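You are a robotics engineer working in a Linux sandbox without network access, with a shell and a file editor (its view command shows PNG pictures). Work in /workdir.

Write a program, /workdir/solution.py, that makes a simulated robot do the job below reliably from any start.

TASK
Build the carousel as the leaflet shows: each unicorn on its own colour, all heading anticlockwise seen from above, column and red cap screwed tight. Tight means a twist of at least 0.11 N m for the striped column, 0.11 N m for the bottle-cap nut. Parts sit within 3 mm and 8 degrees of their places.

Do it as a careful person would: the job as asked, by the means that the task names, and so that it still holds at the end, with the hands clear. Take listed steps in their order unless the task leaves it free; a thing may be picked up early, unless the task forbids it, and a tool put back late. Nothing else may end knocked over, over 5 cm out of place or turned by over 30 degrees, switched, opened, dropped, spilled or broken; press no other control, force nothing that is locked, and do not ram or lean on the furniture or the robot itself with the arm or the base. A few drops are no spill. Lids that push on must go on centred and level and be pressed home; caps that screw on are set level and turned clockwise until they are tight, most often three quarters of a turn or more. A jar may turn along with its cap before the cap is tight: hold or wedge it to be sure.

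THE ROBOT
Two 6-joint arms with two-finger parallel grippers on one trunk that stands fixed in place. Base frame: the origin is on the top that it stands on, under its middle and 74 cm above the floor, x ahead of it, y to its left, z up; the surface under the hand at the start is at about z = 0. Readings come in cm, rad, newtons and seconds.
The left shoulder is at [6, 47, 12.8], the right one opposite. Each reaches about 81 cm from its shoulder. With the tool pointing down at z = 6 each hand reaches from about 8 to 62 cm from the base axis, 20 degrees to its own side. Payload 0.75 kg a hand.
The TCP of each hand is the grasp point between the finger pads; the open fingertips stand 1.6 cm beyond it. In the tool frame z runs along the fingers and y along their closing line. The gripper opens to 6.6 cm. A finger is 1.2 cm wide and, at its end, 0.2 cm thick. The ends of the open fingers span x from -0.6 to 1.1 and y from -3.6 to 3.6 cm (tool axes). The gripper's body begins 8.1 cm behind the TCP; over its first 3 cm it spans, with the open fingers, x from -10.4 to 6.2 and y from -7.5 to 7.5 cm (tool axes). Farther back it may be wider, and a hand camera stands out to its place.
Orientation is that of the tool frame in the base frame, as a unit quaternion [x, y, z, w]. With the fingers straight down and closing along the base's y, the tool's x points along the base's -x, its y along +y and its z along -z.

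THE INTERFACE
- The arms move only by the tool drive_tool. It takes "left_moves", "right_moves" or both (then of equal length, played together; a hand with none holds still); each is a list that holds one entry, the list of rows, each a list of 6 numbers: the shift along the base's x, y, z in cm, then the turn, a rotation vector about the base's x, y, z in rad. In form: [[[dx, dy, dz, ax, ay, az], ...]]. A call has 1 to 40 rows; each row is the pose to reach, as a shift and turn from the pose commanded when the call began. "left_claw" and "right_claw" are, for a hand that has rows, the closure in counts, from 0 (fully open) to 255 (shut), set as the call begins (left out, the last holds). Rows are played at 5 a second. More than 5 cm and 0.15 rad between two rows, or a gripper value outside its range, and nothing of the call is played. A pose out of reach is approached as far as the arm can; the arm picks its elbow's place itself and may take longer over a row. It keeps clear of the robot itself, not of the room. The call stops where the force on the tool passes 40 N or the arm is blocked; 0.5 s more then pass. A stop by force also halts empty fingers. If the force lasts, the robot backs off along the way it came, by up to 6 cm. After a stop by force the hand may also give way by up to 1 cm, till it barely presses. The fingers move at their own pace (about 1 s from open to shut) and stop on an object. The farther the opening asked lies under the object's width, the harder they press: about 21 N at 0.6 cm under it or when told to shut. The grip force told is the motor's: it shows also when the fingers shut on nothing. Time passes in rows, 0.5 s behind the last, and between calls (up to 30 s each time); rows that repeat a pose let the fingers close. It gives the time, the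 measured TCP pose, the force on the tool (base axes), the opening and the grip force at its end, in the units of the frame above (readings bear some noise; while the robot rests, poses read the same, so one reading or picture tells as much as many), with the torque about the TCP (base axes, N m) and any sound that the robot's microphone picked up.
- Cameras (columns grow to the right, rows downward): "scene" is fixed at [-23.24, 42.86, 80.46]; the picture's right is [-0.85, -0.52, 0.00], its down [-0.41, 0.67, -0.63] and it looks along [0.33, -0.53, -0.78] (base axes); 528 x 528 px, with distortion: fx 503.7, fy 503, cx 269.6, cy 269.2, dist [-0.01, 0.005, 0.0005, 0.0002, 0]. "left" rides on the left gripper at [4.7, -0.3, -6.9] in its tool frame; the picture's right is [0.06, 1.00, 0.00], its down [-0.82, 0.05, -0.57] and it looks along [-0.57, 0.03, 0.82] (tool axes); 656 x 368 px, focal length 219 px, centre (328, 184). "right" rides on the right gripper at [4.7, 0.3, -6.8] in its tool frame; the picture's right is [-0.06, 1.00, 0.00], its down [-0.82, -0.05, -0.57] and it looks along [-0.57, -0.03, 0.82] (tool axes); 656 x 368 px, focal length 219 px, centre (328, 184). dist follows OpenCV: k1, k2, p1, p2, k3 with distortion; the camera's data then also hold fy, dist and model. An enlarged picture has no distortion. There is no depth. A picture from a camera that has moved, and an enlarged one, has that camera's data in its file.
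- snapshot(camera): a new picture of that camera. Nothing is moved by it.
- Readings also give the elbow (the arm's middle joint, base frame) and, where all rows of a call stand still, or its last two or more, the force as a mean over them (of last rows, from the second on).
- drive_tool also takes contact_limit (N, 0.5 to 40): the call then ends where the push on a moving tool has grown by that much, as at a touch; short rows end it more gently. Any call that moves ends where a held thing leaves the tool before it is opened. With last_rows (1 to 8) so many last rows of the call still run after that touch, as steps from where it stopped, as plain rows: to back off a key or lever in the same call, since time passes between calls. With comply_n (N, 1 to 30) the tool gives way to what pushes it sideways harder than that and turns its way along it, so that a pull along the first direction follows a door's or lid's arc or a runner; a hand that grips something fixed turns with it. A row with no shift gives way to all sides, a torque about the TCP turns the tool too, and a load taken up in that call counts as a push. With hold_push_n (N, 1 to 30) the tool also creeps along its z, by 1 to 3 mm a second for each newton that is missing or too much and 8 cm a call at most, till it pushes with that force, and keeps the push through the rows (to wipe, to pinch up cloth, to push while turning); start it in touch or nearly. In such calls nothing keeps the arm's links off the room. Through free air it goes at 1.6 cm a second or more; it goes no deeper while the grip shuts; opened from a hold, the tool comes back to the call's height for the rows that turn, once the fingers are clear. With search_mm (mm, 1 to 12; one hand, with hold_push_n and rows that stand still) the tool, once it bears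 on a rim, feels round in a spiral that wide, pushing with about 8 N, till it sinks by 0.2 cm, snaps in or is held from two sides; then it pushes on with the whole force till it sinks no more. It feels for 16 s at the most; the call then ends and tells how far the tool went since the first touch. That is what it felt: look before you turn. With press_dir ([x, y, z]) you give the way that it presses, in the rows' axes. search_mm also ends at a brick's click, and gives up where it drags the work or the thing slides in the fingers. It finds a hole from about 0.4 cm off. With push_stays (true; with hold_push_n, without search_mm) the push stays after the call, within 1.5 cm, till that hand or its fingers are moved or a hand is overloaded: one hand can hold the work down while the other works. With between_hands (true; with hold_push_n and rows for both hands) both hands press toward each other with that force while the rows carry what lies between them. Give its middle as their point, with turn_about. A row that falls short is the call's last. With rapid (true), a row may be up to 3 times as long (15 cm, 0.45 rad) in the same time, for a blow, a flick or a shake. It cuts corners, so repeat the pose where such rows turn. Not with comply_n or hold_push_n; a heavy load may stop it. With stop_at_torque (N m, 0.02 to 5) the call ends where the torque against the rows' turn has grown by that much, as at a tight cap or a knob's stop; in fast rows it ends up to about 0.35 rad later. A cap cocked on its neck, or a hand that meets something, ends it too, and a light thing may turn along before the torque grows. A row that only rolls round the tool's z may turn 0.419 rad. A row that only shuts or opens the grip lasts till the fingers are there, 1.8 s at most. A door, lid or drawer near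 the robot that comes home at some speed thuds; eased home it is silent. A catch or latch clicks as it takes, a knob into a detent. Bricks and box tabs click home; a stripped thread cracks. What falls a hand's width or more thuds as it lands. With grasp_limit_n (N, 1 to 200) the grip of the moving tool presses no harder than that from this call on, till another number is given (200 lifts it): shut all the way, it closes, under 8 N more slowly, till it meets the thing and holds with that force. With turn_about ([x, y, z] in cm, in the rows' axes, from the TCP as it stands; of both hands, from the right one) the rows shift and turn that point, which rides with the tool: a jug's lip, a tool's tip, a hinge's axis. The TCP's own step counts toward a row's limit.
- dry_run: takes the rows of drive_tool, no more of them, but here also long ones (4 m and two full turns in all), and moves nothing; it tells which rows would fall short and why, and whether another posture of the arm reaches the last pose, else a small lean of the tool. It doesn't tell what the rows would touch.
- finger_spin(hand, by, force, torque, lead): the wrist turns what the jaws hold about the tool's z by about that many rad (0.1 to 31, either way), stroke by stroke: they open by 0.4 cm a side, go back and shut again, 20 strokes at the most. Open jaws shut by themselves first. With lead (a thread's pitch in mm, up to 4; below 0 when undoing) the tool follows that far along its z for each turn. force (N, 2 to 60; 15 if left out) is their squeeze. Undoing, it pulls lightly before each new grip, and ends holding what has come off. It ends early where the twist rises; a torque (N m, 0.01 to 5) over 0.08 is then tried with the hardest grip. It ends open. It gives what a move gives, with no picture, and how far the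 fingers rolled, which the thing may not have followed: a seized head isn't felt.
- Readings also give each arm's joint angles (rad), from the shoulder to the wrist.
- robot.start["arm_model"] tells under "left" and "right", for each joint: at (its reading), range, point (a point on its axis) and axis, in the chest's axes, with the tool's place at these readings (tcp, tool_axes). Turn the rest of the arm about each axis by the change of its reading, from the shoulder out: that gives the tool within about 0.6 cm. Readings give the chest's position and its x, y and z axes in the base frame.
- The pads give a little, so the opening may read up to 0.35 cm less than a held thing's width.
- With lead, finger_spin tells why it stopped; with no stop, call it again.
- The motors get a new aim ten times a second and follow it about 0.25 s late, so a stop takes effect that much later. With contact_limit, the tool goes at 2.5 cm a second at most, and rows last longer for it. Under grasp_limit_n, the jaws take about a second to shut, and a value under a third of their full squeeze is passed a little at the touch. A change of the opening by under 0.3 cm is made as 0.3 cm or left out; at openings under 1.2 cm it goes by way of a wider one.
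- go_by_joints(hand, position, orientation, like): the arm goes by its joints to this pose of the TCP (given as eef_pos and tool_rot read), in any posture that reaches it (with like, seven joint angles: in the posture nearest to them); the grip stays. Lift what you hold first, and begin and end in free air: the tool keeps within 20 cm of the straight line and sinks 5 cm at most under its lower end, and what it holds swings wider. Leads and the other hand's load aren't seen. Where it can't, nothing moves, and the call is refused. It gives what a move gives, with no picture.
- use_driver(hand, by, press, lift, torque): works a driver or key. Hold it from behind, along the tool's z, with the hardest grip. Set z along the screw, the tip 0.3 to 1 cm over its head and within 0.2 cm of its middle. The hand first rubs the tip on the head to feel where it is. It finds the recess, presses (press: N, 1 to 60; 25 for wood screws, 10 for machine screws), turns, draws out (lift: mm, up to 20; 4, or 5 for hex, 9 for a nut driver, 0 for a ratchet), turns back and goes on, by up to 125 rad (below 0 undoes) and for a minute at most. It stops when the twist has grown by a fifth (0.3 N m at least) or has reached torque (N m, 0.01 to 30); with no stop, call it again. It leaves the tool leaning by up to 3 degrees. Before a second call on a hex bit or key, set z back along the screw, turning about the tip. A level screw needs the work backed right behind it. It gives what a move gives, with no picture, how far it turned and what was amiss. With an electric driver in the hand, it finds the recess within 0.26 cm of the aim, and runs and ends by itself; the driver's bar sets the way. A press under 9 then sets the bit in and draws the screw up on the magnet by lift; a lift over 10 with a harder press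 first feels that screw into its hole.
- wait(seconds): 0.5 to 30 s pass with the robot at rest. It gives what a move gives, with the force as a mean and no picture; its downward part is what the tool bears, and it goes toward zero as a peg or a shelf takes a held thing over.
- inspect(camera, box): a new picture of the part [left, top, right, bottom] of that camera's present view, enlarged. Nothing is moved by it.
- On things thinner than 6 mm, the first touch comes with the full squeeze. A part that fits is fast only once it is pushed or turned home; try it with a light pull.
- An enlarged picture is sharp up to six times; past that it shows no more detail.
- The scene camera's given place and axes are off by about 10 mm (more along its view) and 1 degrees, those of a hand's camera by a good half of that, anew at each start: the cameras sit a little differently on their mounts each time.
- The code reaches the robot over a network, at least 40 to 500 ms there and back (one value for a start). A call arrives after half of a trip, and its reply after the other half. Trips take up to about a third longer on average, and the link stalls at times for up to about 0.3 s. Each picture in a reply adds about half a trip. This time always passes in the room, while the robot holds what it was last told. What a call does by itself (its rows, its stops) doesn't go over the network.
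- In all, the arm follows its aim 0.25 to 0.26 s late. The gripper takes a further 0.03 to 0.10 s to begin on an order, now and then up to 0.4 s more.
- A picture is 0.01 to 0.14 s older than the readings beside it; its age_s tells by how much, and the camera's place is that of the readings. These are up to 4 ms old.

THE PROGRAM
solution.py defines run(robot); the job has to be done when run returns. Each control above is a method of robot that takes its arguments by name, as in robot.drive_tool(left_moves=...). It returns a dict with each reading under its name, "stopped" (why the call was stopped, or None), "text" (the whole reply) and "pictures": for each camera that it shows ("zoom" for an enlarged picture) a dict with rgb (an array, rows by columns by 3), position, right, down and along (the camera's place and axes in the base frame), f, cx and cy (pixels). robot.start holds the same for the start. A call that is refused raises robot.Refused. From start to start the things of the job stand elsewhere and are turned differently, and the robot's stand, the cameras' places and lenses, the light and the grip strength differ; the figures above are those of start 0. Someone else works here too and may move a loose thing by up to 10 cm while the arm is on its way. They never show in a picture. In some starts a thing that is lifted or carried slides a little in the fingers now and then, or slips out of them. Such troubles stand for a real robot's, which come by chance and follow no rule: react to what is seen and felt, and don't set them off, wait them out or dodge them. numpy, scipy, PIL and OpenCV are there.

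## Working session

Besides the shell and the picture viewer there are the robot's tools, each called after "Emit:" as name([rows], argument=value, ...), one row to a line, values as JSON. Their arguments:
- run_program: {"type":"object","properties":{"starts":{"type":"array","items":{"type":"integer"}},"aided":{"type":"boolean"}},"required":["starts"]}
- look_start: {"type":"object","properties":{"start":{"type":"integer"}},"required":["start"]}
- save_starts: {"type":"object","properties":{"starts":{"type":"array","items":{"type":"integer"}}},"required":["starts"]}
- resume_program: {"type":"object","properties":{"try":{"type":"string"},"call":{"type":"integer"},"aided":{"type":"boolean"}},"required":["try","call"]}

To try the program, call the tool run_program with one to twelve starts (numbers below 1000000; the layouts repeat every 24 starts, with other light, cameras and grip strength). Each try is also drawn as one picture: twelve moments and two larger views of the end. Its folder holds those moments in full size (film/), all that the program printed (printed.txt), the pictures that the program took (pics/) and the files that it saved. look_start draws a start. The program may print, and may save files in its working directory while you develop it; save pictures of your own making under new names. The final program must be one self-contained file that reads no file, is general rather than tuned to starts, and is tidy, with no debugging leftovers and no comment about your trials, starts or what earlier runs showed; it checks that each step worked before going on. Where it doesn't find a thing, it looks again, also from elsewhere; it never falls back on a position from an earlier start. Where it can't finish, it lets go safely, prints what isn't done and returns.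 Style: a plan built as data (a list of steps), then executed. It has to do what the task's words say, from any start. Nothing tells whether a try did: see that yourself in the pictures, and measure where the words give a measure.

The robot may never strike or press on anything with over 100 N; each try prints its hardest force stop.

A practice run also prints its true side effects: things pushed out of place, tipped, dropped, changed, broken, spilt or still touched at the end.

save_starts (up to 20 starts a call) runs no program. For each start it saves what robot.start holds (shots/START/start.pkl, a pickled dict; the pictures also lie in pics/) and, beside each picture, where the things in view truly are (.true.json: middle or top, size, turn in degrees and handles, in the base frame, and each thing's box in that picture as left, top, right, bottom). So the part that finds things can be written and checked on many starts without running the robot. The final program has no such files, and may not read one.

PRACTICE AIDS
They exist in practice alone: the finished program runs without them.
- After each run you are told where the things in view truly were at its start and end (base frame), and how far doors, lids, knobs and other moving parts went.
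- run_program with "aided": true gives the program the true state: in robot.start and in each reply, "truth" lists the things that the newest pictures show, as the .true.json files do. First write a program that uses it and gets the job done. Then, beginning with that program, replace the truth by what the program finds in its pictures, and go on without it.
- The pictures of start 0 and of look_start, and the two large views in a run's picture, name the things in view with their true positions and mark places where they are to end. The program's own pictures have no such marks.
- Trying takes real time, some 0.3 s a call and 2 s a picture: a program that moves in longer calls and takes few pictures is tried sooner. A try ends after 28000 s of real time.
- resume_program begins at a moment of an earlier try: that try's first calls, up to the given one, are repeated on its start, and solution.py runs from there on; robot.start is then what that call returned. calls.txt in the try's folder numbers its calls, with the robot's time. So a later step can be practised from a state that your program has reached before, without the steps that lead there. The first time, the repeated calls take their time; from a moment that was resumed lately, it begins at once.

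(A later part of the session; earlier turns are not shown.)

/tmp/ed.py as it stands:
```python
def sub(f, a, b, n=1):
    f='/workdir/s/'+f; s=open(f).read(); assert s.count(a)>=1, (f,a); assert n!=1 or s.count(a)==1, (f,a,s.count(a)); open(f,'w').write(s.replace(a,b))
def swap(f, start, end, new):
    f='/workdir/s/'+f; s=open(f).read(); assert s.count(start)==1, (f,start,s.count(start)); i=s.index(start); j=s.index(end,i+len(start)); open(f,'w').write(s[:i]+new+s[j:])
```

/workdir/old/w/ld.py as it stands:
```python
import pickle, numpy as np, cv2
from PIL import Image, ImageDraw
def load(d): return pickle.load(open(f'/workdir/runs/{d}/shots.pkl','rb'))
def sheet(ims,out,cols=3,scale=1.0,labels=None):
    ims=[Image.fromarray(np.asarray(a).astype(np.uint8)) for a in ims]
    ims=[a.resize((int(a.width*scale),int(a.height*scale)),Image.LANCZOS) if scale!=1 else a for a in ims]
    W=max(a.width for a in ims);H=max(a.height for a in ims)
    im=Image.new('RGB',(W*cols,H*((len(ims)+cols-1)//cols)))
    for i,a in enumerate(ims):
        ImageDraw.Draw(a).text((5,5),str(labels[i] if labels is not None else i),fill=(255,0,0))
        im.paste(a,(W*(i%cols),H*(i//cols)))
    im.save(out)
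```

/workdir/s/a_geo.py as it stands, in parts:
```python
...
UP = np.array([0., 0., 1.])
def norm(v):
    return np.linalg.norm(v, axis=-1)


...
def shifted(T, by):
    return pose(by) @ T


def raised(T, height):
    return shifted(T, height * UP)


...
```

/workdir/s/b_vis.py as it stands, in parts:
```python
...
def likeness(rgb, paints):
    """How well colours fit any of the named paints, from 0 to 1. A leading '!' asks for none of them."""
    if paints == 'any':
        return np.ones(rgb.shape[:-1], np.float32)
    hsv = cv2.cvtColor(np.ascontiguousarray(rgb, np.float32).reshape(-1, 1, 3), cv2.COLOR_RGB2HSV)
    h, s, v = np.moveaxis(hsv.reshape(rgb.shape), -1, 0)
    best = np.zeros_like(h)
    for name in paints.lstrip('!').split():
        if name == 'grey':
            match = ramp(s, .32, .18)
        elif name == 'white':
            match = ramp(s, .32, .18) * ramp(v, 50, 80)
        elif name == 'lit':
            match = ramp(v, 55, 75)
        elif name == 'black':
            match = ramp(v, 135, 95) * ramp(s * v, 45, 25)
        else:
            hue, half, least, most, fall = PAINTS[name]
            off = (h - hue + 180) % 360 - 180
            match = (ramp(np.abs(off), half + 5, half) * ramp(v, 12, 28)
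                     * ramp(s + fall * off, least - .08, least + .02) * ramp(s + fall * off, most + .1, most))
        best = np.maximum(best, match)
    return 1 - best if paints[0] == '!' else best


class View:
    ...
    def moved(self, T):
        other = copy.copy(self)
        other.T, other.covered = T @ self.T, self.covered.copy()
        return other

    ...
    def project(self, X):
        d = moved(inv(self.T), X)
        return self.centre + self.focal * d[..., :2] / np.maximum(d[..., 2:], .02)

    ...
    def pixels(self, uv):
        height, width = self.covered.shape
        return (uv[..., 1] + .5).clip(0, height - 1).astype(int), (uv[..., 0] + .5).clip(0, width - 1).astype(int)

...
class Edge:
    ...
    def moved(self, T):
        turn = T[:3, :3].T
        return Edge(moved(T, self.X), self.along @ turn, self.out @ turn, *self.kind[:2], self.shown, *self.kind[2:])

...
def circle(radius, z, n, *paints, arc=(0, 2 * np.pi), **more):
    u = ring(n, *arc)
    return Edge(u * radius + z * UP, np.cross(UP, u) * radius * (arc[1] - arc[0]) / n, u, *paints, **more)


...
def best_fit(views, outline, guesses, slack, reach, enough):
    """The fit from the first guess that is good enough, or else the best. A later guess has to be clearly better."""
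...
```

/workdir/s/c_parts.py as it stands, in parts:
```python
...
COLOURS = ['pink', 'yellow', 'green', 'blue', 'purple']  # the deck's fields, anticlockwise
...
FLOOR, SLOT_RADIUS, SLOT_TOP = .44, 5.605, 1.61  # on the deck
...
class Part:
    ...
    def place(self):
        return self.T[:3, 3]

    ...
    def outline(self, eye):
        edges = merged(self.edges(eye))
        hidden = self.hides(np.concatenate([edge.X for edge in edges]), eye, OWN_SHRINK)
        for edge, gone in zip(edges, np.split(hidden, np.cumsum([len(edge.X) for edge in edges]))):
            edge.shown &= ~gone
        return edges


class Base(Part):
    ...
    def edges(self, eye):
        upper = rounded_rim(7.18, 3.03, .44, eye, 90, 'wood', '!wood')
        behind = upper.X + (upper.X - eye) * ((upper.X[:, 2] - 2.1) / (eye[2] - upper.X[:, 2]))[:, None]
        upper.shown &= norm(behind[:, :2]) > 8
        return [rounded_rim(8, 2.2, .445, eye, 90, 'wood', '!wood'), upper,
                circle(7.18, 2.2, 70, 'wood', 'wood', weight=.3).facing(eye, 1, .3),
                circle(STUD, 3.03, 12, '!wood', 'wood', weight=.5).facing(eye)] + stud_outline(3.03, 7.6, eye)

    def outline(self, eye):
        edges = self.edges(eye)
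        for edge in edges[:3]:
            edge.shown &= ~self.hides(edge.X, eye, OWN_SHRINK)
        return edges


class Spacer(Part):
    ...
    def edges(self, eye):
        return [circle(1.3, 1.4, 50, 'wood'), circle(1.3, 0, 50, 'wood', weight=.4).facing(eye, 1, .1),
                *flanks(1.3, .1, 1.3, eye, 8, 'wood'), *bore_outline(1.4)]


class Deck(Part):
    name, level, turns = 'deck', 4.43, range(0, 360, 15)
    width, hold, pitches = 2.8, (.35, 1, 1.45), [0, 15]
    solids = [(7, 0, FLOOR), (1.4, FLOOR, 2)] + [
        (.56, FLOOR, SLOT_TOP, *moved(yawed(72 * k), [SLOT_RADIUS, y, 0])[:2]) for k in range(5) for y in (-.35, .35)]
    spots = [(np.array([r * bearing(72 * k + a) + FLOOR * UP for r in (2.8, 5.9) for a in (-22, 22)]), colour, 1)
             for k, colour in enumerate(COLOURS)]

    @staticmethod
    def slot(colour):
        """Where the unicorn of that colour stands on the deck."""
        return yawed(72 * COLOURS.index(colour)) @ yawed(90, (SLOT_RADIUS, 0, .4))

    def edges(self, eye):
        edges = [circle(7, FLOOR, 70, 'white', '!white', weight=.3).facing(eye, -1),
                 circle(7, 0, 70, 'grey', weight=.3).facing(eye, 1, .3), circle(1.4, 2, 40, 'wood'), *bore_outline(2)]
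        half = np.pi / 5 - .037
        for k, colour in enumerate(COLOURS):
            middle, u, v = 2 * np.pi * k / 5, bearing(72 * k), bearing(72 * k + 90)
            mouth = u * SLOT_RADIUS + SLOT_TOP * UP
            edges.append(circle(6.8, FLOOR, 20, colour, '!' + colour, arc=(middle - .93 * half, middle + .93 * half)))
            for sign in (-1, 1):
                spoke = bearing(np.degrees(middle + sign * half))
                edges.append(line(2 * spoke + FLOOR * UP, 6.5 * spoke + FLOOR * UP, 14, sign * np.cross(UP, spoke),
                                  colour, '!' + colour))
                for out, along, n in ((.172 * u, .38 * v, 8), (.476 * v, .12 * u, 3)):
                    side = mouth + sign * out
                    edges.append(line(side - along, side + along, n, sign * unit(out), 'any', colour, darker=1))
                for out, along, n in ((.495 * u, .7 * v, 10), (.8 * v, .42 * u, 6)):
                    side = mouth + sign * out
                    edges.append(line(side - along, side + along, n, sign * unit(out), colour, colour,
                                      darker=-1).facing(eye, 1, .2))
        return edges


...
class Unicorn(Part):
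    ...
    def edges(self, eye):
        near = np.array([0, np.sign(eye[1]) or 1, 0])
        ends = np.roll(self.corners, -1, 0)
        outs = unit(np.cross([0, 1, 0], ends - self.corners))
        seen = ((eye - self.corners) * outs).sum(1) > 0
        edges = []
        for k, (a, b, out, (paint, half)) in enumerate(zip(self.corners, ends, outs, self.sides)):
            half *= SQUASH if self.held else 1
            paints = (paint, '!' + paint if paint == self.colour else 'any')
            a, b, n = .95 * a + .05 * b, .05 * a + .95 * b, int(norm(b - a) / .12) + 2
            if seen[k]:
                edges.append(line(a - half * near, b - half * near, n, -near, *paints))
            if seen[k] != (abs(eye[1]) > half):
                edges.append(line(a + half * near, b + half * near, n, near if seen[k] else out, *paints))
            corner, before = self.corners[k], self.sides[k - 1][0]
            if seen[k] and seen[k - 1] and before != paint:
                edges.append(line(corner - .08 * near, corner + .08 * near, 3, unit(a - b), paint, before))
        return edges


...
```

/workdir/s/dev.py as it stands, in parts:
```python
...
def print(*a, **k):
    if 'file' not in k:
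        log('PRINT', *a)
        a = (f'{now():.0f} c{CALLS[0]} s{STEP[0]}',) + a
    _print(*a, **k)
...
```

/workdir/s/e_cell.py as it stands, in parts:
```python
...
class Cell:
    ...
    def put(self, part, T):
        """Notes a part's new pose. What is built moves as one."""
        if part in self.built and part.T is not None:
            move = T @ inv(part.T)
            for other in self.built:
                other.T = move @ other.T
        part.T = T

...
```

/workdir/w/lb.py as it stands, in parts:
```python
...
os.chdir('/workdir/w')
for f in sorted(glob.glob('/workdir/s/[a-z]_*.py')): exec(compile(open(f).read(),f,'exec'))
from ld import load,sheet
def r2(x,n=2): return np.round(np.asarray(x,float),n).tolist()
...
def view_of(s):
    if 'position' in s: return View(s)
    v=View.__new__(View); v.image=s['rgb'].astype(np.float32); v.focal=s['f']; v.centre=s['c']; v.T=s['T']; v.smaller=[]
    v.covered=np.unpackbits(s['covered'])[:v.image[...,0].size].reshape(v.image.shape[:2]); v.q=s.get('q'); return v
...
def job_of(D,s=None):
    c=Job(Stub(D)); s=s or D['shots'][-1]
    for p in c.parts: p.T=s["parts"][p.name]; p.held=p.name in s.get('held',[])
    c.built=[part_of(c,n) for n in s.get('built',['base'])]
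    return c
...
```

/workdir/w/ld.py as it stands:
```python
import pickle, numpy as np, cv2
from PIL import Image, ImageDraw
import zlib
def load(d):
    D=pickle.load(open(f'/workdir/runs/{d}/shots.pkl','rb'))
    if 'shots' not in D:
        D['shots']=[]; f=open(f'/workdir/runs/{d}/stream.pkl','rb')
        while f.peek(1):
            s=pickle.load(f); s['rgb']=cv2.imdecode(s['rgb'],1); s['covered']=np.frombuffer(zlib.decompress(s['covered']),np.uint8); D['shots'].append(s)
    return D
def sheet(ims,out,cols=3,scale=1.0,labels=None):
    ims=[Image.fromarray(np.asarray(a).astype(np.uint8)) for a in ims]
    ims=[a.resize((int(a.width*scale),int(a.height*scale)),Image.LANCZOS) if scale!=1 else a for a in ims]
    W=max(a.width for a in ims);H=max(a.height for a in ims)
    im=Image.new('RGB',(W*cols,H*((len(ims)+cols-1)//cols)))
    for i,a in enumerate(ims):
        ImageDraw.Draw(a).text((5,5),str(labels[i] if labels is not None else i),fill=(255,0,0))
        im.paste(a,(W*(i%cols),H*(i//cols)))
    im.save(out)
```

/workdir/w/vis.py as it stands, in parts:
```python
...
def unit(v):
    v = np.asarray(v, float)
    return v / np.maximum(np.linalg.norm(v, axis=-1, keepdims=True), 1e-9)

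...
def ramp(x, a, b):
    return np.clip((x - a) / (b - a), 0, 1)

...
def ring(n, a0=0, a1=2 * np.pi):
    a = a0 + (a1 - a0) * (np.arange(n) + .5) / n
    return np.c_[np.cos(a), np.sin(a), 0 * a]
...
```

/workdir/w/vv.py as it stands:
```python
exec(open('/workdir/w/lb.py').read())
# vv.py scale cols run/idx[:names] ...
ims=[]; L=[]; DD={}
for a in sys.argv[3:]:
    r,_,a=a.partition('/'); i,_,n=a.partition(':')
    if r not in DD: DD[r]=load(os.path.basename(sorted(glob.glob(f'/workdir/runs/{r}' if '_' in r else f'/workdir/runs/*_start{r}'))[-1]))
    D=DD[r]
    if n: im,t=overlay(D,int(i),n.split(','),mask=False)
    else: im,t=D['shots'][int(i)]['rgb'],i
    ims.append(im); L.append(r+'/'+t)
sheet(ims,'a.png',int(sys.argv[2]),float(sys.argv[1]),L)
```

```bash
cd /workdir/runs; for s in 100 103 104 106 119; do echo "=== $s"; grep -B7 -A6 "PRINT Trouble" 057_start$s/log.txt | cut -c1-210; done
```

```text
=== 100
892 c395 clears_itself NO [9.9, 32.1, 1.7] [0.12, 0.11, -0.99]
892 c396 choose 3.3 left cap
897 c398 refit cap 5x[#95 sh 0.93 sup 54 d [0.5, -0.26, 0.66] [-8.1, 7.4, -0.2]]
903 c401 settle n1 [-0.05, -0.12, 0.11] [-0.4, 0.0, -0.2]
903 c402 refit cap 1x[#96 sh 0.99 sup 66 d [0.01, 0.02, -0.1] [-1.8, 0.8, -0.0]]
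911 c410 settle n8 [-0.31, 0.19, 1.98] [3.0, -0.0, 0.3] q [1.29, -0.51, 2.71, 0.0, 0.91, -0.53]
911 c410 take FAILED the left hand does not get to its place 
911 c410 PRINT Trouble: the left hand does not get to its place.
911 c410 == recover
921 c416 search canopy 1 [0.79, 0.71] [20.21, -1.79, 13.27] yaw 0.0 tilt [-0.1, 0.3] 
925 c418 search cap 1 [0.75, 0.53] [10.45, 32.88, 0.3] yaw -0.1 tilt [-4.0, 3.2] 
925 c419 clears_itself NO [10.6, 33.0, 2.3] [-0.44, -0.01, -0.9]
925 c420 clears_itself NO [10.5, 32.9, 2.3] [-0.43, 0.06, -0.9]
925 c421 choose 2.5 left cap
=== 103
787 c344 check_seat yellow unicorn 1x[#81 sh 0.78 sup 92 d [0.04, -0.0, 0.0] [-1.0, -0.1, 3.5]] [22.73, 3.66, 4.76] yaw 123.9 tilt [-0.1, 0.1]  base 
787 c344 == fifth unicorn on its colour
787 c344 choose -9.0 None None
787 c344 set_aside False
797 c347 refit FAILED the green unicorn is not where it was 17x[#82 sh 0.30 sup 65 d [0.45, 0.19, 0.31] [2.4, -3.5, -2.4]]
797 c347 take FAILED the green unicorn is not where it was 
797 c347 bring_slot_round FAILED the green unicorn is not where it was 
797 c347 PRINT Trouble: the green unicorn is not where it was.
797 c347 == recover
810 c353 search deck 1 [0.82, 0.54] [18.05, 0.66, 4.3] yaw -37.6 tilt [0.2, 0.1] 
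810 c353 choose -9.0 None None
810 c353 set_aside False
814 c355 refit yellow unicorn 7x[#84 sh 0.53 sup 116 d [-0.06, 0.17, -0.34] [0.1, -0.1, 5.0]]
822 c358 settle n1 [-0.07, 0.08, 0.08] [0.1, 0.1, 0.1]
822 c359 refit FAILED the yellow unicorn is not where it was 17x[#85 sh 0.27 sup 51 d [0.14, 0.16, 0.04] [-0.4, 0.2, 0.3]]
822 c359 take FAILED the yellow unicorn is not where it was 
822 c359 bring_slot_round FAILED the yellow unicorn is not where it was 
822 c359 PRINT Trouble: the yellow unicorn is not where it was.
822 c359 == recover
835 c366 search deck 1 [0.83, 0.54] [18.04, 0.66, 4.31] yaw -37.7 tilt [0.2, 0.2] 
835 c366 choose -9.0 None None
835 c366 set_aside False
842 c368 refit green unicorn 1x[#87 sh 0.75 sup 152 d [-0.01, -0.22, 0.15] [4.8, -2.7, -0.1]]
849 c371 settle n1 [0.09, -0.02, 0.14] [-0.1, -0.2, 0.2]
=== 104
343 c130 choose 4.1 left column
348 c132 refit column 1x[#39 sh 0.75 sup 92 d [0.13, 0.45, 0.61] [-0.7, -0.8, 0.0]]
355 c135 settle n1 [0.11, -0.07, 0.1] [-0.1, -0.2, -0.1]
355 c136 refit column 1x[#40 sh 0.71 sup 102 d [0.02, 0.14, -0.09] [0.9, 0.2, 0.0]]
358 c137 settle n1 [0.05, 0.01, 0.13] [-0.2, -0.1, -0.0]
360 c138 take left column grip [0.27, 0.0, 7.13] [-0.0, -0.0, -1.0] F [1.1, -2.7, 2.2] M [0.17, 0.01, 0.0] open 2.34
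363 c139 STOPPED left ['carry_out', 'put_on', 'pick', 'play', 'command'] stopped in row 11 (left hand): the held thing left the tool; the commanded pose is now the measured one F [0.2, 0.9, -1.6] M [-0.1, 0.08,
364 c140 PRINT Trouble: the column slipped out of the left hand.
364 c140 == recover
377 c147 search deck 1 [0.91, 0.71] [17.0, -5.9, 4.22] yaw -15.1 tilt [-0.3, 0.0] 
381 c149 search column 1 [0.7, 0.84] [23.08, 15.19, 0.59] yaw -0.0 tilt [-0.5, 0.3] 
381 c149 choose 4.5 left column
384 c151 refit column 2x[#43 sh 0.71 sup 90 d [0.04, 0.15, -0.08] [-1.0, -0.0, -0.0]]
391 c154 settle n1 [0.07, -0.1, 0.16] [-0.2, -0.2, -0.3]
--
1014 c409 == cap on the stud
1014 c410 choose 3.4 left cap
1019 c412 refit cap 10x[#94 sh 0.83 sup 61 d [-0.37, 0.39, 0.55] [-22.9, -1.3, 1.1]]
1026 c415 settle n1 [0.1, -0.12, 0.19] [-0.2, -0.2, -0.3]
1026 c416 refit cap 1x[#95 sh 0.84 sup 62 d [0.11, 0.1, -0.03] [-0.3, -0.6, 0.2]]
1026 c416 settle n0 [0.01, -0.24, 2.22] [0.1, 0.4, -0.5]
1026 c416 take FAILED the left hand cannot reach that far 
1026 c416 PRINT Trouble: the left hand cannot reach that far.
1026 c416 == recover
1038 c422 search canopy 1 [0.75, 0.8] [16.71, -5.58, 13.29] yaw 0.0 tilt [-0.4, 0.4] 
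1043 c424 search cap 1 [0.74, 0.75] [22.76, 29.45, 0.71] yaw 0.1 tilt [2.4, 14.2] 
1043 c425 choose 3.2 left cap
1050 c427 refit cap 1x[#98 sh 0.99 sup 72 d [0.11, -0.17, 0.16] [-4.6, -3.1, 1.0]]
1055 c430 settle n1 [0.01, -0.14, 0.18] [-0.2, -0.2, 0.0]
=== 106
773 c328 clears_itself NO [8.5, 28.3, 5.1] [0.03, 0.46, -0.89]
773 c328 clears_itself NO [8.5, 28.3, 5.1] [0.03, 0.46, -0.89]
773 c328 clears_itself NO [8.5, 28.3, 5.1] [0.03, 0.46, -0.89]
773 c328 clears_itself NO [8.5, 28.3, 5.1] [0.03, 0.46, -0.89]
773 c328 clears_itself NO [8.5, 28.3, 5.1] [0.03, 0.46, -0.89]
773 c328 bring_slot_round 
773 c328 choose -9.0 None None
773 c328 PRINT Trouble: no hand can get at the pink unicorn.
773 c328 == recover
787 c334 search deck 1 [0.79, 0.27] [21.52, -2.46, 4.35] yaw -124.5 tilt [0.1, 0.0] 
792 c336 search pink unicorn 1 [0.46, 0.51] [8.76, 28.83, 0.41] yaw -90.5 tilt [-0.2, 0.1] 
796 c338 search pink unicorn 2 [0.61, 0.71] [8.74, 28.95, 0.34] yaw -90.4 tilt [-0.0, -0.2] 
796 c338 choose -9.0 None None
796 c338 set_aside False
804 c341 refit blue unicorn 7x[#80 sh 0.53 sup 104 d [-0.39, -0.55, 0.11] [-4.9, -0.4, -0.0]]
811 c344 settle n1 [0.05, -0.04, 0.04] [-0.3, 0.1, 0.3]
811 c345 refit FAILED the blue unicorn is not where it was 17x[#81 sh 0.32 sup 59 d [0.07, -0.22, 0.09] [0.1, 0.0, 0.7]]
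811 c345 take FAILED the blue unicorn is not where it was 
811 c345 bring_slot_round FAILED the blue unicorn is not where it was 
811 c345 PRINT Trouble: the blue unicorn is not where it was.
811 c345 == recover
826 c352 search deck 1 [0.77, 0.36] [21.55, -2.45, 4.36] yaw -124.5 tilt [0.0, -0.0] 
830 c354 search pink unicorn 1 [0.27, 0.58] [8.82, 28.12, 0.47] yaw -90.1 tilt [-0.4, 0.0] 
835 c356 search pink unicorn 2 [0.6, 0.73] [8.72, 28.94, 0.29] yaw -90.5 tilt [0.2, -0.2] 
835 c356 choose -9.0 None None
835 c356 set_aside False
=== 119
633 c279 gets_home True off [0.03, 0.07, 0.42] [0.1, -0.1, -0.4]
633 c279 insert [0.03, 0.07, 0.42] [0.1, -0.1, -0.4] F [-1.4, -17.2, -5.1] M [0.35, 0.0, 0.09] open 0.2
639 c283 turn_deck deck [16.76, -0.31, 4.28] yaw -77.9 tilt [0.4, -0.4] h 0.37 F [-0.5, -9.6, -2.7] M [0.2, 0.02, 0.04] open 0.2
653 c287 watch [21.5, 13.9, 15.9] [-0.17, -0.74, -0.64]
653 c288 register False 9x[#72 sh 0.49 sup 137 d [-0.0, -0.05, 0.19] [-0.9, -0.3, 0.4]]
653 c288 fit_seated FAILED the carousel is not where it was 
653 c288 check_seat FAILED the carousel is not where it was 
653 c288 PRINT Trouble: the carousel is not where it was.
653 c288 == recover
664 c294 search deck 1 [0.81, 0.47] [16.59, -0.03, 4.3] yaw -77.6 tilt [-0.1, -0.3] 
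669 c295 watch [21.4, 14.1, 16.0] [-0.18, -0.74, -0.64]
669 c296 register False 9x[#74 sh 0.37 sup 103 d [-0.3, -0.23, -0.3] [-0.8, 0.2, 0.0]]
669 c296 fit_seated FAILED the carousel is not where it was 
669 c296 check_seat FAILED the carousel is not where it was 
669 c296 PRINT Trouble: the carousel is not where it was.
669 c296 == recover
678 c301 search deck 1 [0.73, 0.31] [16.61, -0.07, 4.28] yaw -77.5 tilt [-0.1, -0.2] 
682 c302 watch [21.4, 14.1, 16.0] [-0.17, -0.74, -0.65]
682 c303 register True 9x[#76 sh 0.62 sup 174 d [-0.29, -0.13, -0.24] [-0.7, 0.2, 0.0]]
682 c303 fit_seated 0.82 [-0.03, -0.01, 0.05] [-4.3, 2.0, -0.2]
682 c303 check_seat green unicorn 1x[#76 sh 0.82 sup 225 d [-0.03, -0.01, 0.05] [-4.3, 2.0, -0.2]] [19.05, 4.79, 4.93] yaw 156.5 tilt [0.1, 0.5]  base 
```

View /workdir/runs/057_start96/film.png

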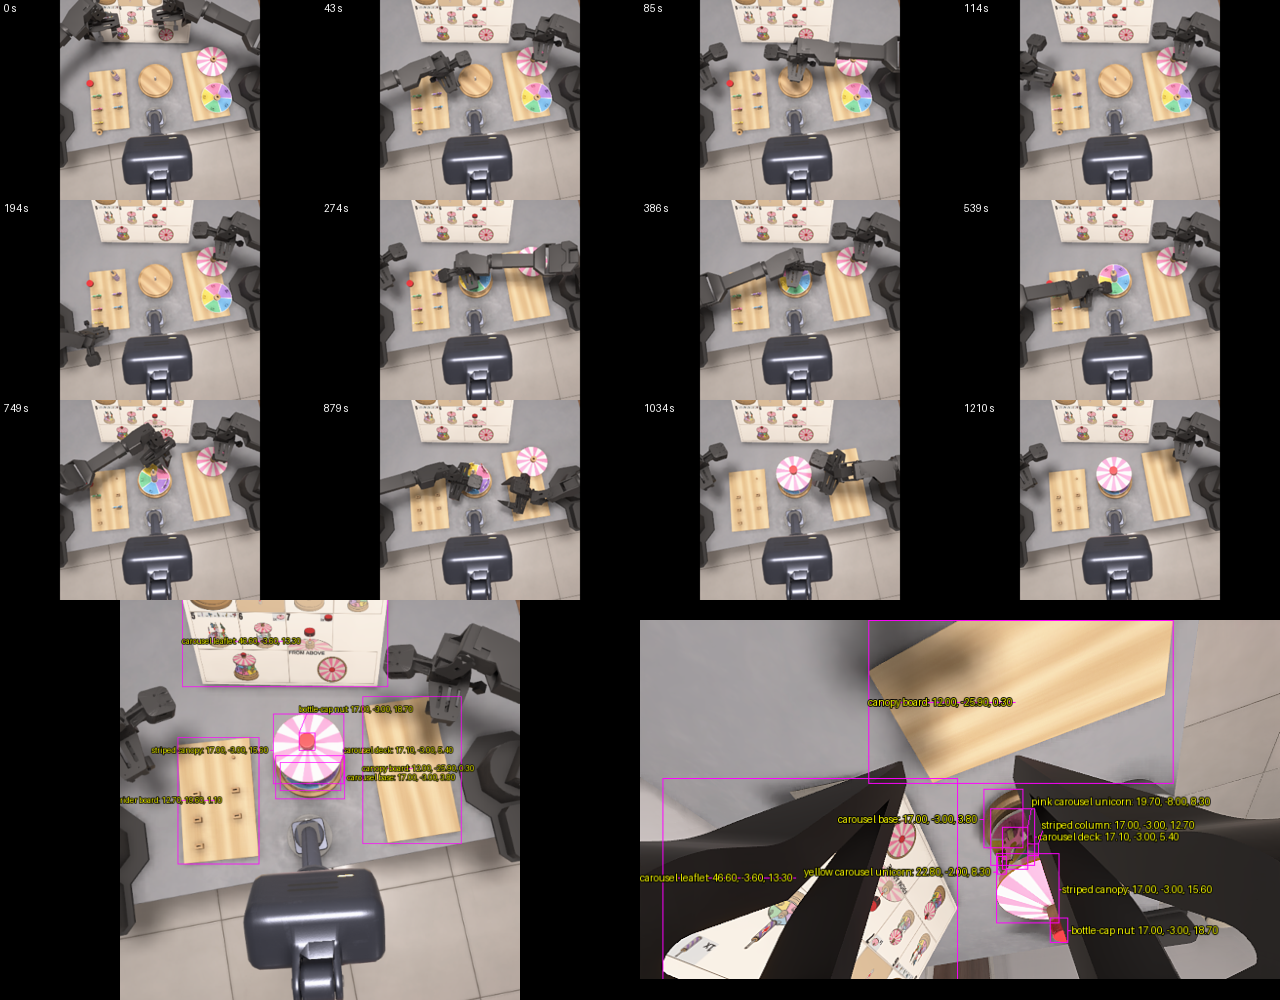

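```bash
cd /workdir/runs; grep "check_seat purple" 057_start96/log.txt | cut -c1-200; sed -n '137,141p' 057_start104/calls.txt | cut -c1-600; cd ../w; python vv.py 1 2 057_start103/82:green 057_start103/84:yellow 057_start103/85:yellow 057_start106/81:blue 057_start119/72:deck 057_start119/74:deck && echo ok
```

```text
603 c248 check_seat purple unicorn 1x[#57 sh 0.76 sup 200 d [-0.02, 0.0, 0.02] [0.4, -0.1, -1.1]] [18.47, -8.16, 4.66] yaw 18.3 tilt [-0.1, -0.1]  base 
137 357.6 s drive_tool
138 359.6 s drive_tool
139 362.9 s drive_tool
140 363.9 s go_by_joints
141 365.0 s go_by_joints
ok
```

View /workdir/w/a.png

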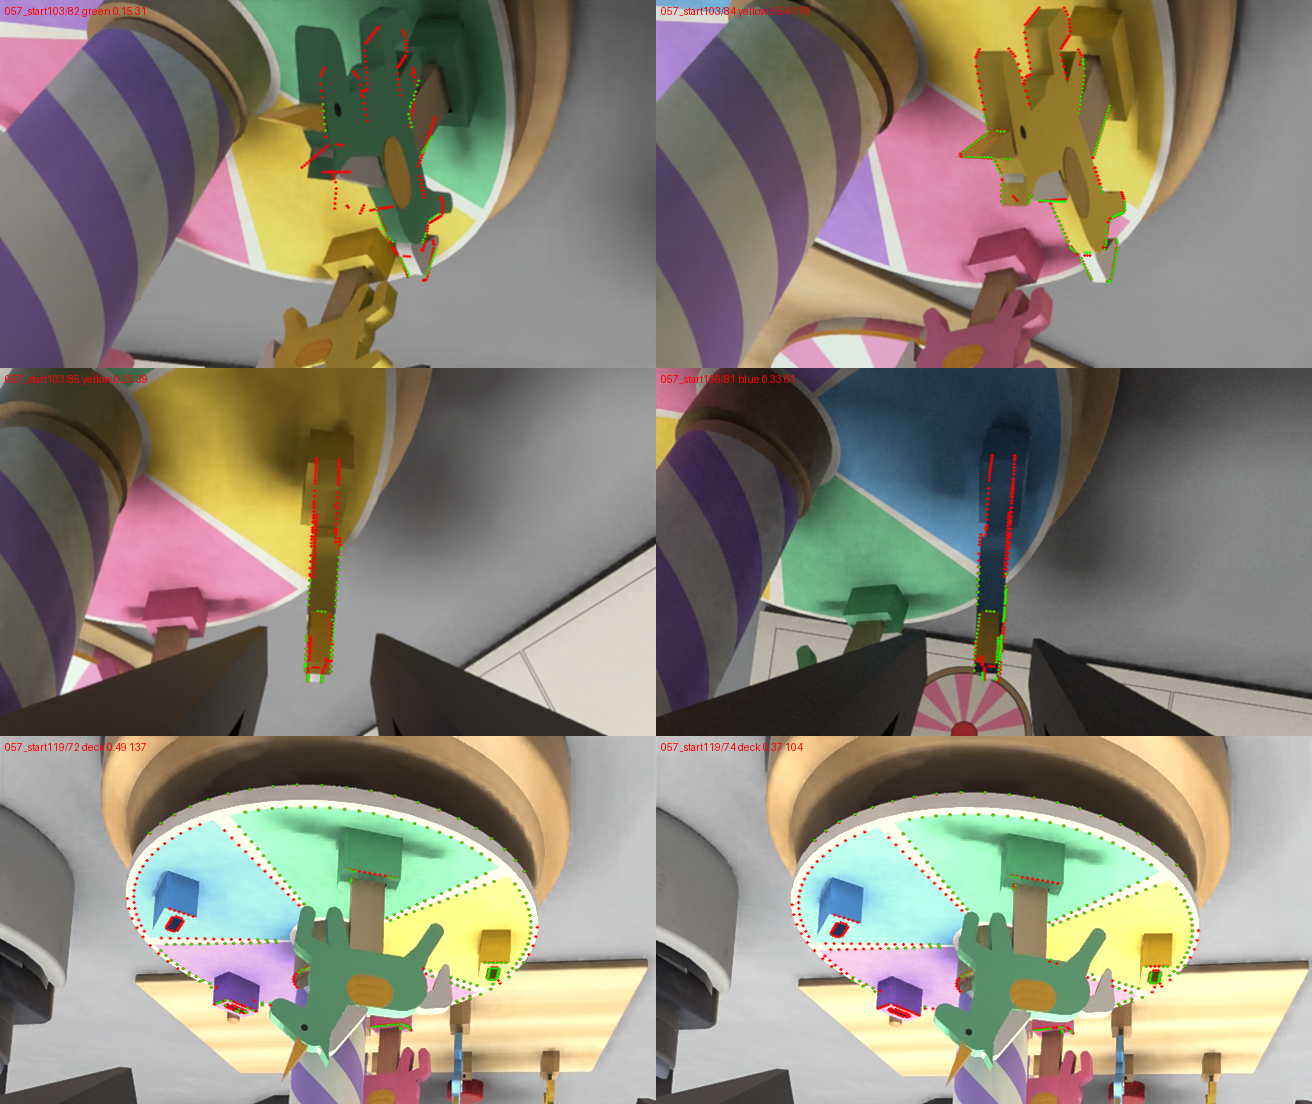

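```bash
cd /workdir/w; cat > t21.py <<'EOF'
exec(open('/workdir/w/lb.py').read())
D=load('057_start119')
for i in (72,74):
    s=D['shots'][i]; c=job_of(D,s); v=view_of(s)
    for pts,col,_ in c.deck.spots:
        rgb=v.image[v.pixels(v.project(moved(c.deck.T,pts)))]
        hsv=cv2.cvtColor(rgb[:,None].astype(np.float32),cv2.COLOR_RGB2HSV)[:,0]
        print(i,col,[(int(h),round(float(s_),2),int(v_)) for h,s_,v_ in hsv],r2(likeness(rgb,col),1))
print([pickle.loads(pickle.dumps(a['tint'])) for a in D['states'][max(D['states'])]['arms']])
EOF
python t21.py
```

```text
72 pink [(136, 0.38, 138), (134, 0.37, 142), (136, 0.39, 139), (33, 0.12, 168)] [0.0, 0.0, 0.0, 0.0]
72 yellow [(60, 0.46, 255), (60, 0.48, 255), (44, 0.8, 198), (59, 0.37, 255)] [1.0, 1.0, 1.0, 0.7]
72 green [(40, 0.37, 136), (142, 0.36, 255), (140, 0.39, 218), (139, 0.4, 200)] [0.0, 1.0, 1.0, 1.0]
72 blue [(175, 0.28, 243), (180, 0.28, 238), (170, 0.25, 248), (165, 0.26, 254)] [0.0, 0.0, 0.0, 0.0]
72 purple [(317, 0.09, 244), (63, 0.17, 104), (305, 0.18, 242), (288, 0.23, 238)] [0.0, 0.0, 0.5, 1.0]
74 pink [(137, 0.38, 146), (136, 0.38, 147), (137, 0.38, 145), (338, 0.23, 199)] [0.0, 0.0, 0.0, 1.0]
74 yellow [(60, 0.46, 255), (60, 0.07, 255), (43, 0.79, 209), (60, 0.33, 255)] [1.0, 0.0, 1.0, 0.3]
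74 green [(40, 0.35, 141), (146, 0.3, 255), (140, 0.39, 221), (141, 0.39, 240)] [0.0, 1.0, 1.0, 1.0]
74 blue [(165, 0.27, 255), (169, 0.28, 250), (162, 0.24, 255), (180, 0.27, 238)] [0.0, 0.0, 0.0, 0.0]
74 purple [(171, 0.24, 236), (34, 0.06, 110), (317, 0.18, 251), (300, 0.19, 237)] [0.0, 0.0, 0.0, 0.6]
[array([0.9583265 , 0.97428274, 1.0702811 ], dtype=float32), array([0.97973907, 0.972322  , 1.0494328 ], dtype=float32)]
```

```bash
cd /workdir/s; mkdir -p old/v057; cp [a-z]_*.py dev.py old/v057/; cat > /tmp/e5.py <<'EOF'
exec(open('/tmp/ed.py').read())
sub('b_vis.py',"""        elif name == 'black':
""","""        elif name == 'glare':  # so bright that the cool colours cannot be told apart
            match = .7 * ramp(v, 225, 240) * ramp(s, .06, .12) * (h > 150)
        elif name == 'black':
""")
f='c_parts.py'
sub(f,"""for a in (-22, 22)]), colour, 1)
             for k, colour in enumerate(COLOURS)]""","""for a in (-22, 22)]),
              colour + ' glare', 1) for k, colour in enumerate(COLOURS)]""")
sub(f,"""            mouth = u * SLOT_RADIUS + SLOT_TOP * UP
            edges.append(circle(6.8, FLOOR, 20, colour, '!' + colour,""","""            mouth, paint = u * SLOT_RADIUS + SLOT_TOP * UP, colour + ' glare'
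            edges.append(circle(6.8, FLOOR, 20, paint, '!' + colour,""")
sub(f,"""                                  colour, '!' + colour))""","""                                  paint, '!' + colour))""")
sub(f,"""sign * unit(out), 'any', colour, darker=1))""","""sign * unit(out), 'any', paint, darker=1))""")
sub(f,"""sign * unit(out), colour, colour,
""","""sign * unit(out), paint, paint,
""")
sub(f,"""            paints = (paint, '!' + paint if paint == self.colour else 'any')
""","""            paints = (paint, '!' + paint if paint == self.colour and not over_deck else 'any')
""")
sub(f,"""        edges = []
        for k, (a, b, out, (paint, half))""","""        edges, over_deck = [], self.place[2] > 3  # there it stands before its own colour
        for k, (a, b, out, (paint, half))""")
EOF
python /tmp/e5.py; awk 'length>120{print FILENAME": "FNR}' [a-z]_*.py; cd ../w; cat > t22.py <<'EOF'
import sys
src=open('/workdir/w/lb.py').read()
if sys.argv[1]=='old': src=src.replace('/workdir/s/[a-z]','/workdir/s/old/v057/[a-z]')
exec(src)
R={}
for d in sorted(glob.glob('/workdir/runs/057_*'))+['/workdir/runs/055_start85','/workdir/runs/055_start95']:
    D=load(os.path.basename(d)); S=D['shots']
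    for i,s in enumerate(S):
        c=job_of(D,s); k=(os.path.basename(d)[9:],i)
        if len(c.built)<5 or c.canopy in c.built or 'canopy' in s['held']: continue
        v=view_of(s)
        if s['tag']=='fit_seated':
            at=c.deck.T; starts=[shifted(at,v.T[:3,:3]@w) for w in (0*UP,*ring(4)*.7)]
            f=best_fit([v],c.outline([c.deck],at),starts,(.5,(.04,.04,.03)),.7,.66); R['deck',*k]=f.share,f.T
            c.put(c.deck,f.T); p=c.built[-1]
            if p.flat:
                seat=p.T=c.seat(p)
                f=best_fit([v],c.outline([p],seat),[raised(seat,z) for z in (0,.4,.9,1.5)],((.07,.07,.5),(.05,.05,.06)),.4,.65); R['seated',*k]=f.share,inv(seat)@f.T
        if s['tag']=='refit' and s['tool'][2,3]>10.5:
            p=min([p for p in c.built if p.flat],key=lambda p:norm(v.project(moved(p.T,[0,0,3.5]))-[328,184]))
            if norm(v.project(moved(p.T,[0,0,3.5]))-[328,184])<60 and norm(p.place-s['tool'][:3,3])<15:
                f=best_fit([v],c.outline([p],p.T),[shifted(p.T,.7*w) for w in (0*UP,.6*UP,-.6*UP,*ring(4)*.8)],(.56,p.wobble),.7,.7); R['refit',*k]=f.share,inv(c.seat(p))@f.T
pickle.dump(R,open(f'/tmp/t22{sys.argv[1]}.pkl','wb'))
EOF
python t22.py old & python t22.py new; wait; python - <<'EOF'
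import pickle,numpy as np
from scipy.spatial.transform import Rotation as Ro
A,B=[pickle.load(open(f'/tmp/t22{k}.pkl','rb')) for k in ('old','new')]
g=lambda T:f"{np.round(T[:3,3],2).tolist()} {np.round(np.degrees(Ro.from_matrix(T[:3,:3]).as_rotvec())).astype(int).tolist()}"
for kind in ('deck','seated','refit'):
    K=[k for k in A if k[0]==kind]; a=np.array([A[k][0] for k in K]); b=np.array([B[k][0] for k in K]); d=np.array([np.linalg.norm((A[k][1]-B[k][1])[:3,3]) for k in K])
    print(kind,len(K),'old',np.percentile(a,[0,10,50]).round(2),'new',np.percentile(b,[0,10,50]).round(2),'moved max',d.max().round(2))
    for k in K:
        if kind=='refit' or min(A[k][0],B[k][0])<.55: print('  ',k[1:],f'{A[k][0]:.2f} -> {B[k][0]:.2f}', g(A[k][1])+' -> '+g(B[k][1]) if kind!='deck' else '')
EOF
```

```text
deck 71 old [0.37 0.75 0.88] new [0.63 0.79 0.88] moved max 0.03
   ('119', 72) 0.49 -> 0.71 
   ('119', 74) 0.37 -> 0.63 
seated 71 old [0.34 0.66 0.8 ] new [0.4  0.74 0.86] moved max 0.07
   ('105', 58) 0.34 -> 0.40 [-0.03, 0.07, 0.05] [0, 0, 2] -> [-0.03, 0.07, -0.0] [0, 1, 2]
   ('106', 93) 0.51 -> 0.59 [0.01, 0.03, 0.03] [4, 0, 0] -> [0.0, 0.03, 0.04] [5, 0, 0]
   ('119', 66) 0.54 -> 0.64 [0.03, -0.01, 0.03] [-3, 0, 0] -> [0.03, -0.02, 0.04] [-3, 0, 0]
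refit 6 old [0.27 0.29 0.47] new [0.52 0.53 0.6 ] moved max 0.16
   ('103', 85) 0.27 -> 0.52 [0.06, 0.08, 0.26] [0, 2, 6] -> [-0.04, -0.03, 0.19] [-1, 2, 5]
   ('103', 87) 0.74 -> 0.93 [0.07, 0.21, 0.16] [-4, 4, 0] -> [0.04, 0.19, 0.16] [-4, 4, 0]
   ('103', 88) 0.58 -> 0.66 [-0.09, 0.24, 0.22] [-3, 3, 1] -> [-0.11, 0.13, 0.19] [-4, 4, 0]
   ('106', 81) 0.32 -> 0.55 [0.07, 0.15, 0.24] [5, 1, 1] -> [-0.05, 0.16, 0.17] [5, 1, 1]
   ('106', 85) 0.55 -> 0.76 [0.18, 0.05, 0.07] [-4, 0, 0] -> [0.13, 0.06, 0.03] [-4, 0, 0]
   ('106', 86) 0.39 -> 0.54 [-0.02, 0.03, -0.13] [-4, 0, 0] -> [0.03, 0.03, -0.1] [-4, 0, 0]
```

```bash
cd /workdir/s; ls -la; wc -l *.py; ls ../runs | tail -5
```

```text
total 152
drwxr-xr-x  3 agent agent  4096 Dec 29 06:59 .
drwxr-xr-x 10 agent agent  4096 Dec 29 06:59 ..
-rw-r--r--  1 agent agent  2251 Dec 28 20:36 a_geo.py
-rw-r--r--  1 agent agent 12608 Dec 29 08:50 b_vis.py
-rw-r--r--  1 agent agent 17852 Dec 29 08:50 c_parts.py
-rw-r--r--  1 agent agent 18847 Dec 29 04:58 d_arm.py
-rw-r--r--  1 agent agent 10375 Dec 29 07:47 dev.py
-rw-r--r--  1 agent agent 14478 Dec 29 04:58 e_cell.py
-rw-r--r--  1 agent agent 26198 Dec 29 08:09 f_job.py
-rw-r--r--  1 agent agent  1648 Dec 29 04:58 g_plan.py
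-rwxr-xr-x  1 agent agent   100 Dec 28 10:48 mk.sh
drwxr-xr-x  7 agent agent  4096 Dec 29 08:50 old
-rw-r--r--  1 agent agent  9582 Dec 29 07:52 res.py
-rwxr-xr-x  1 agent agent   318 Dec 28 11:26 res.sh
    96 a_geo.py
   250 b_vis.py
   338 c_parts.py
   371 d_arm.py
   195 dev.py
   262 e_cell.py
   501 f_job.py
    44 g_plan.py
     1 res.py
  2058 total
057_start119
057_start96
057_start97
057_start98
057_start99
```

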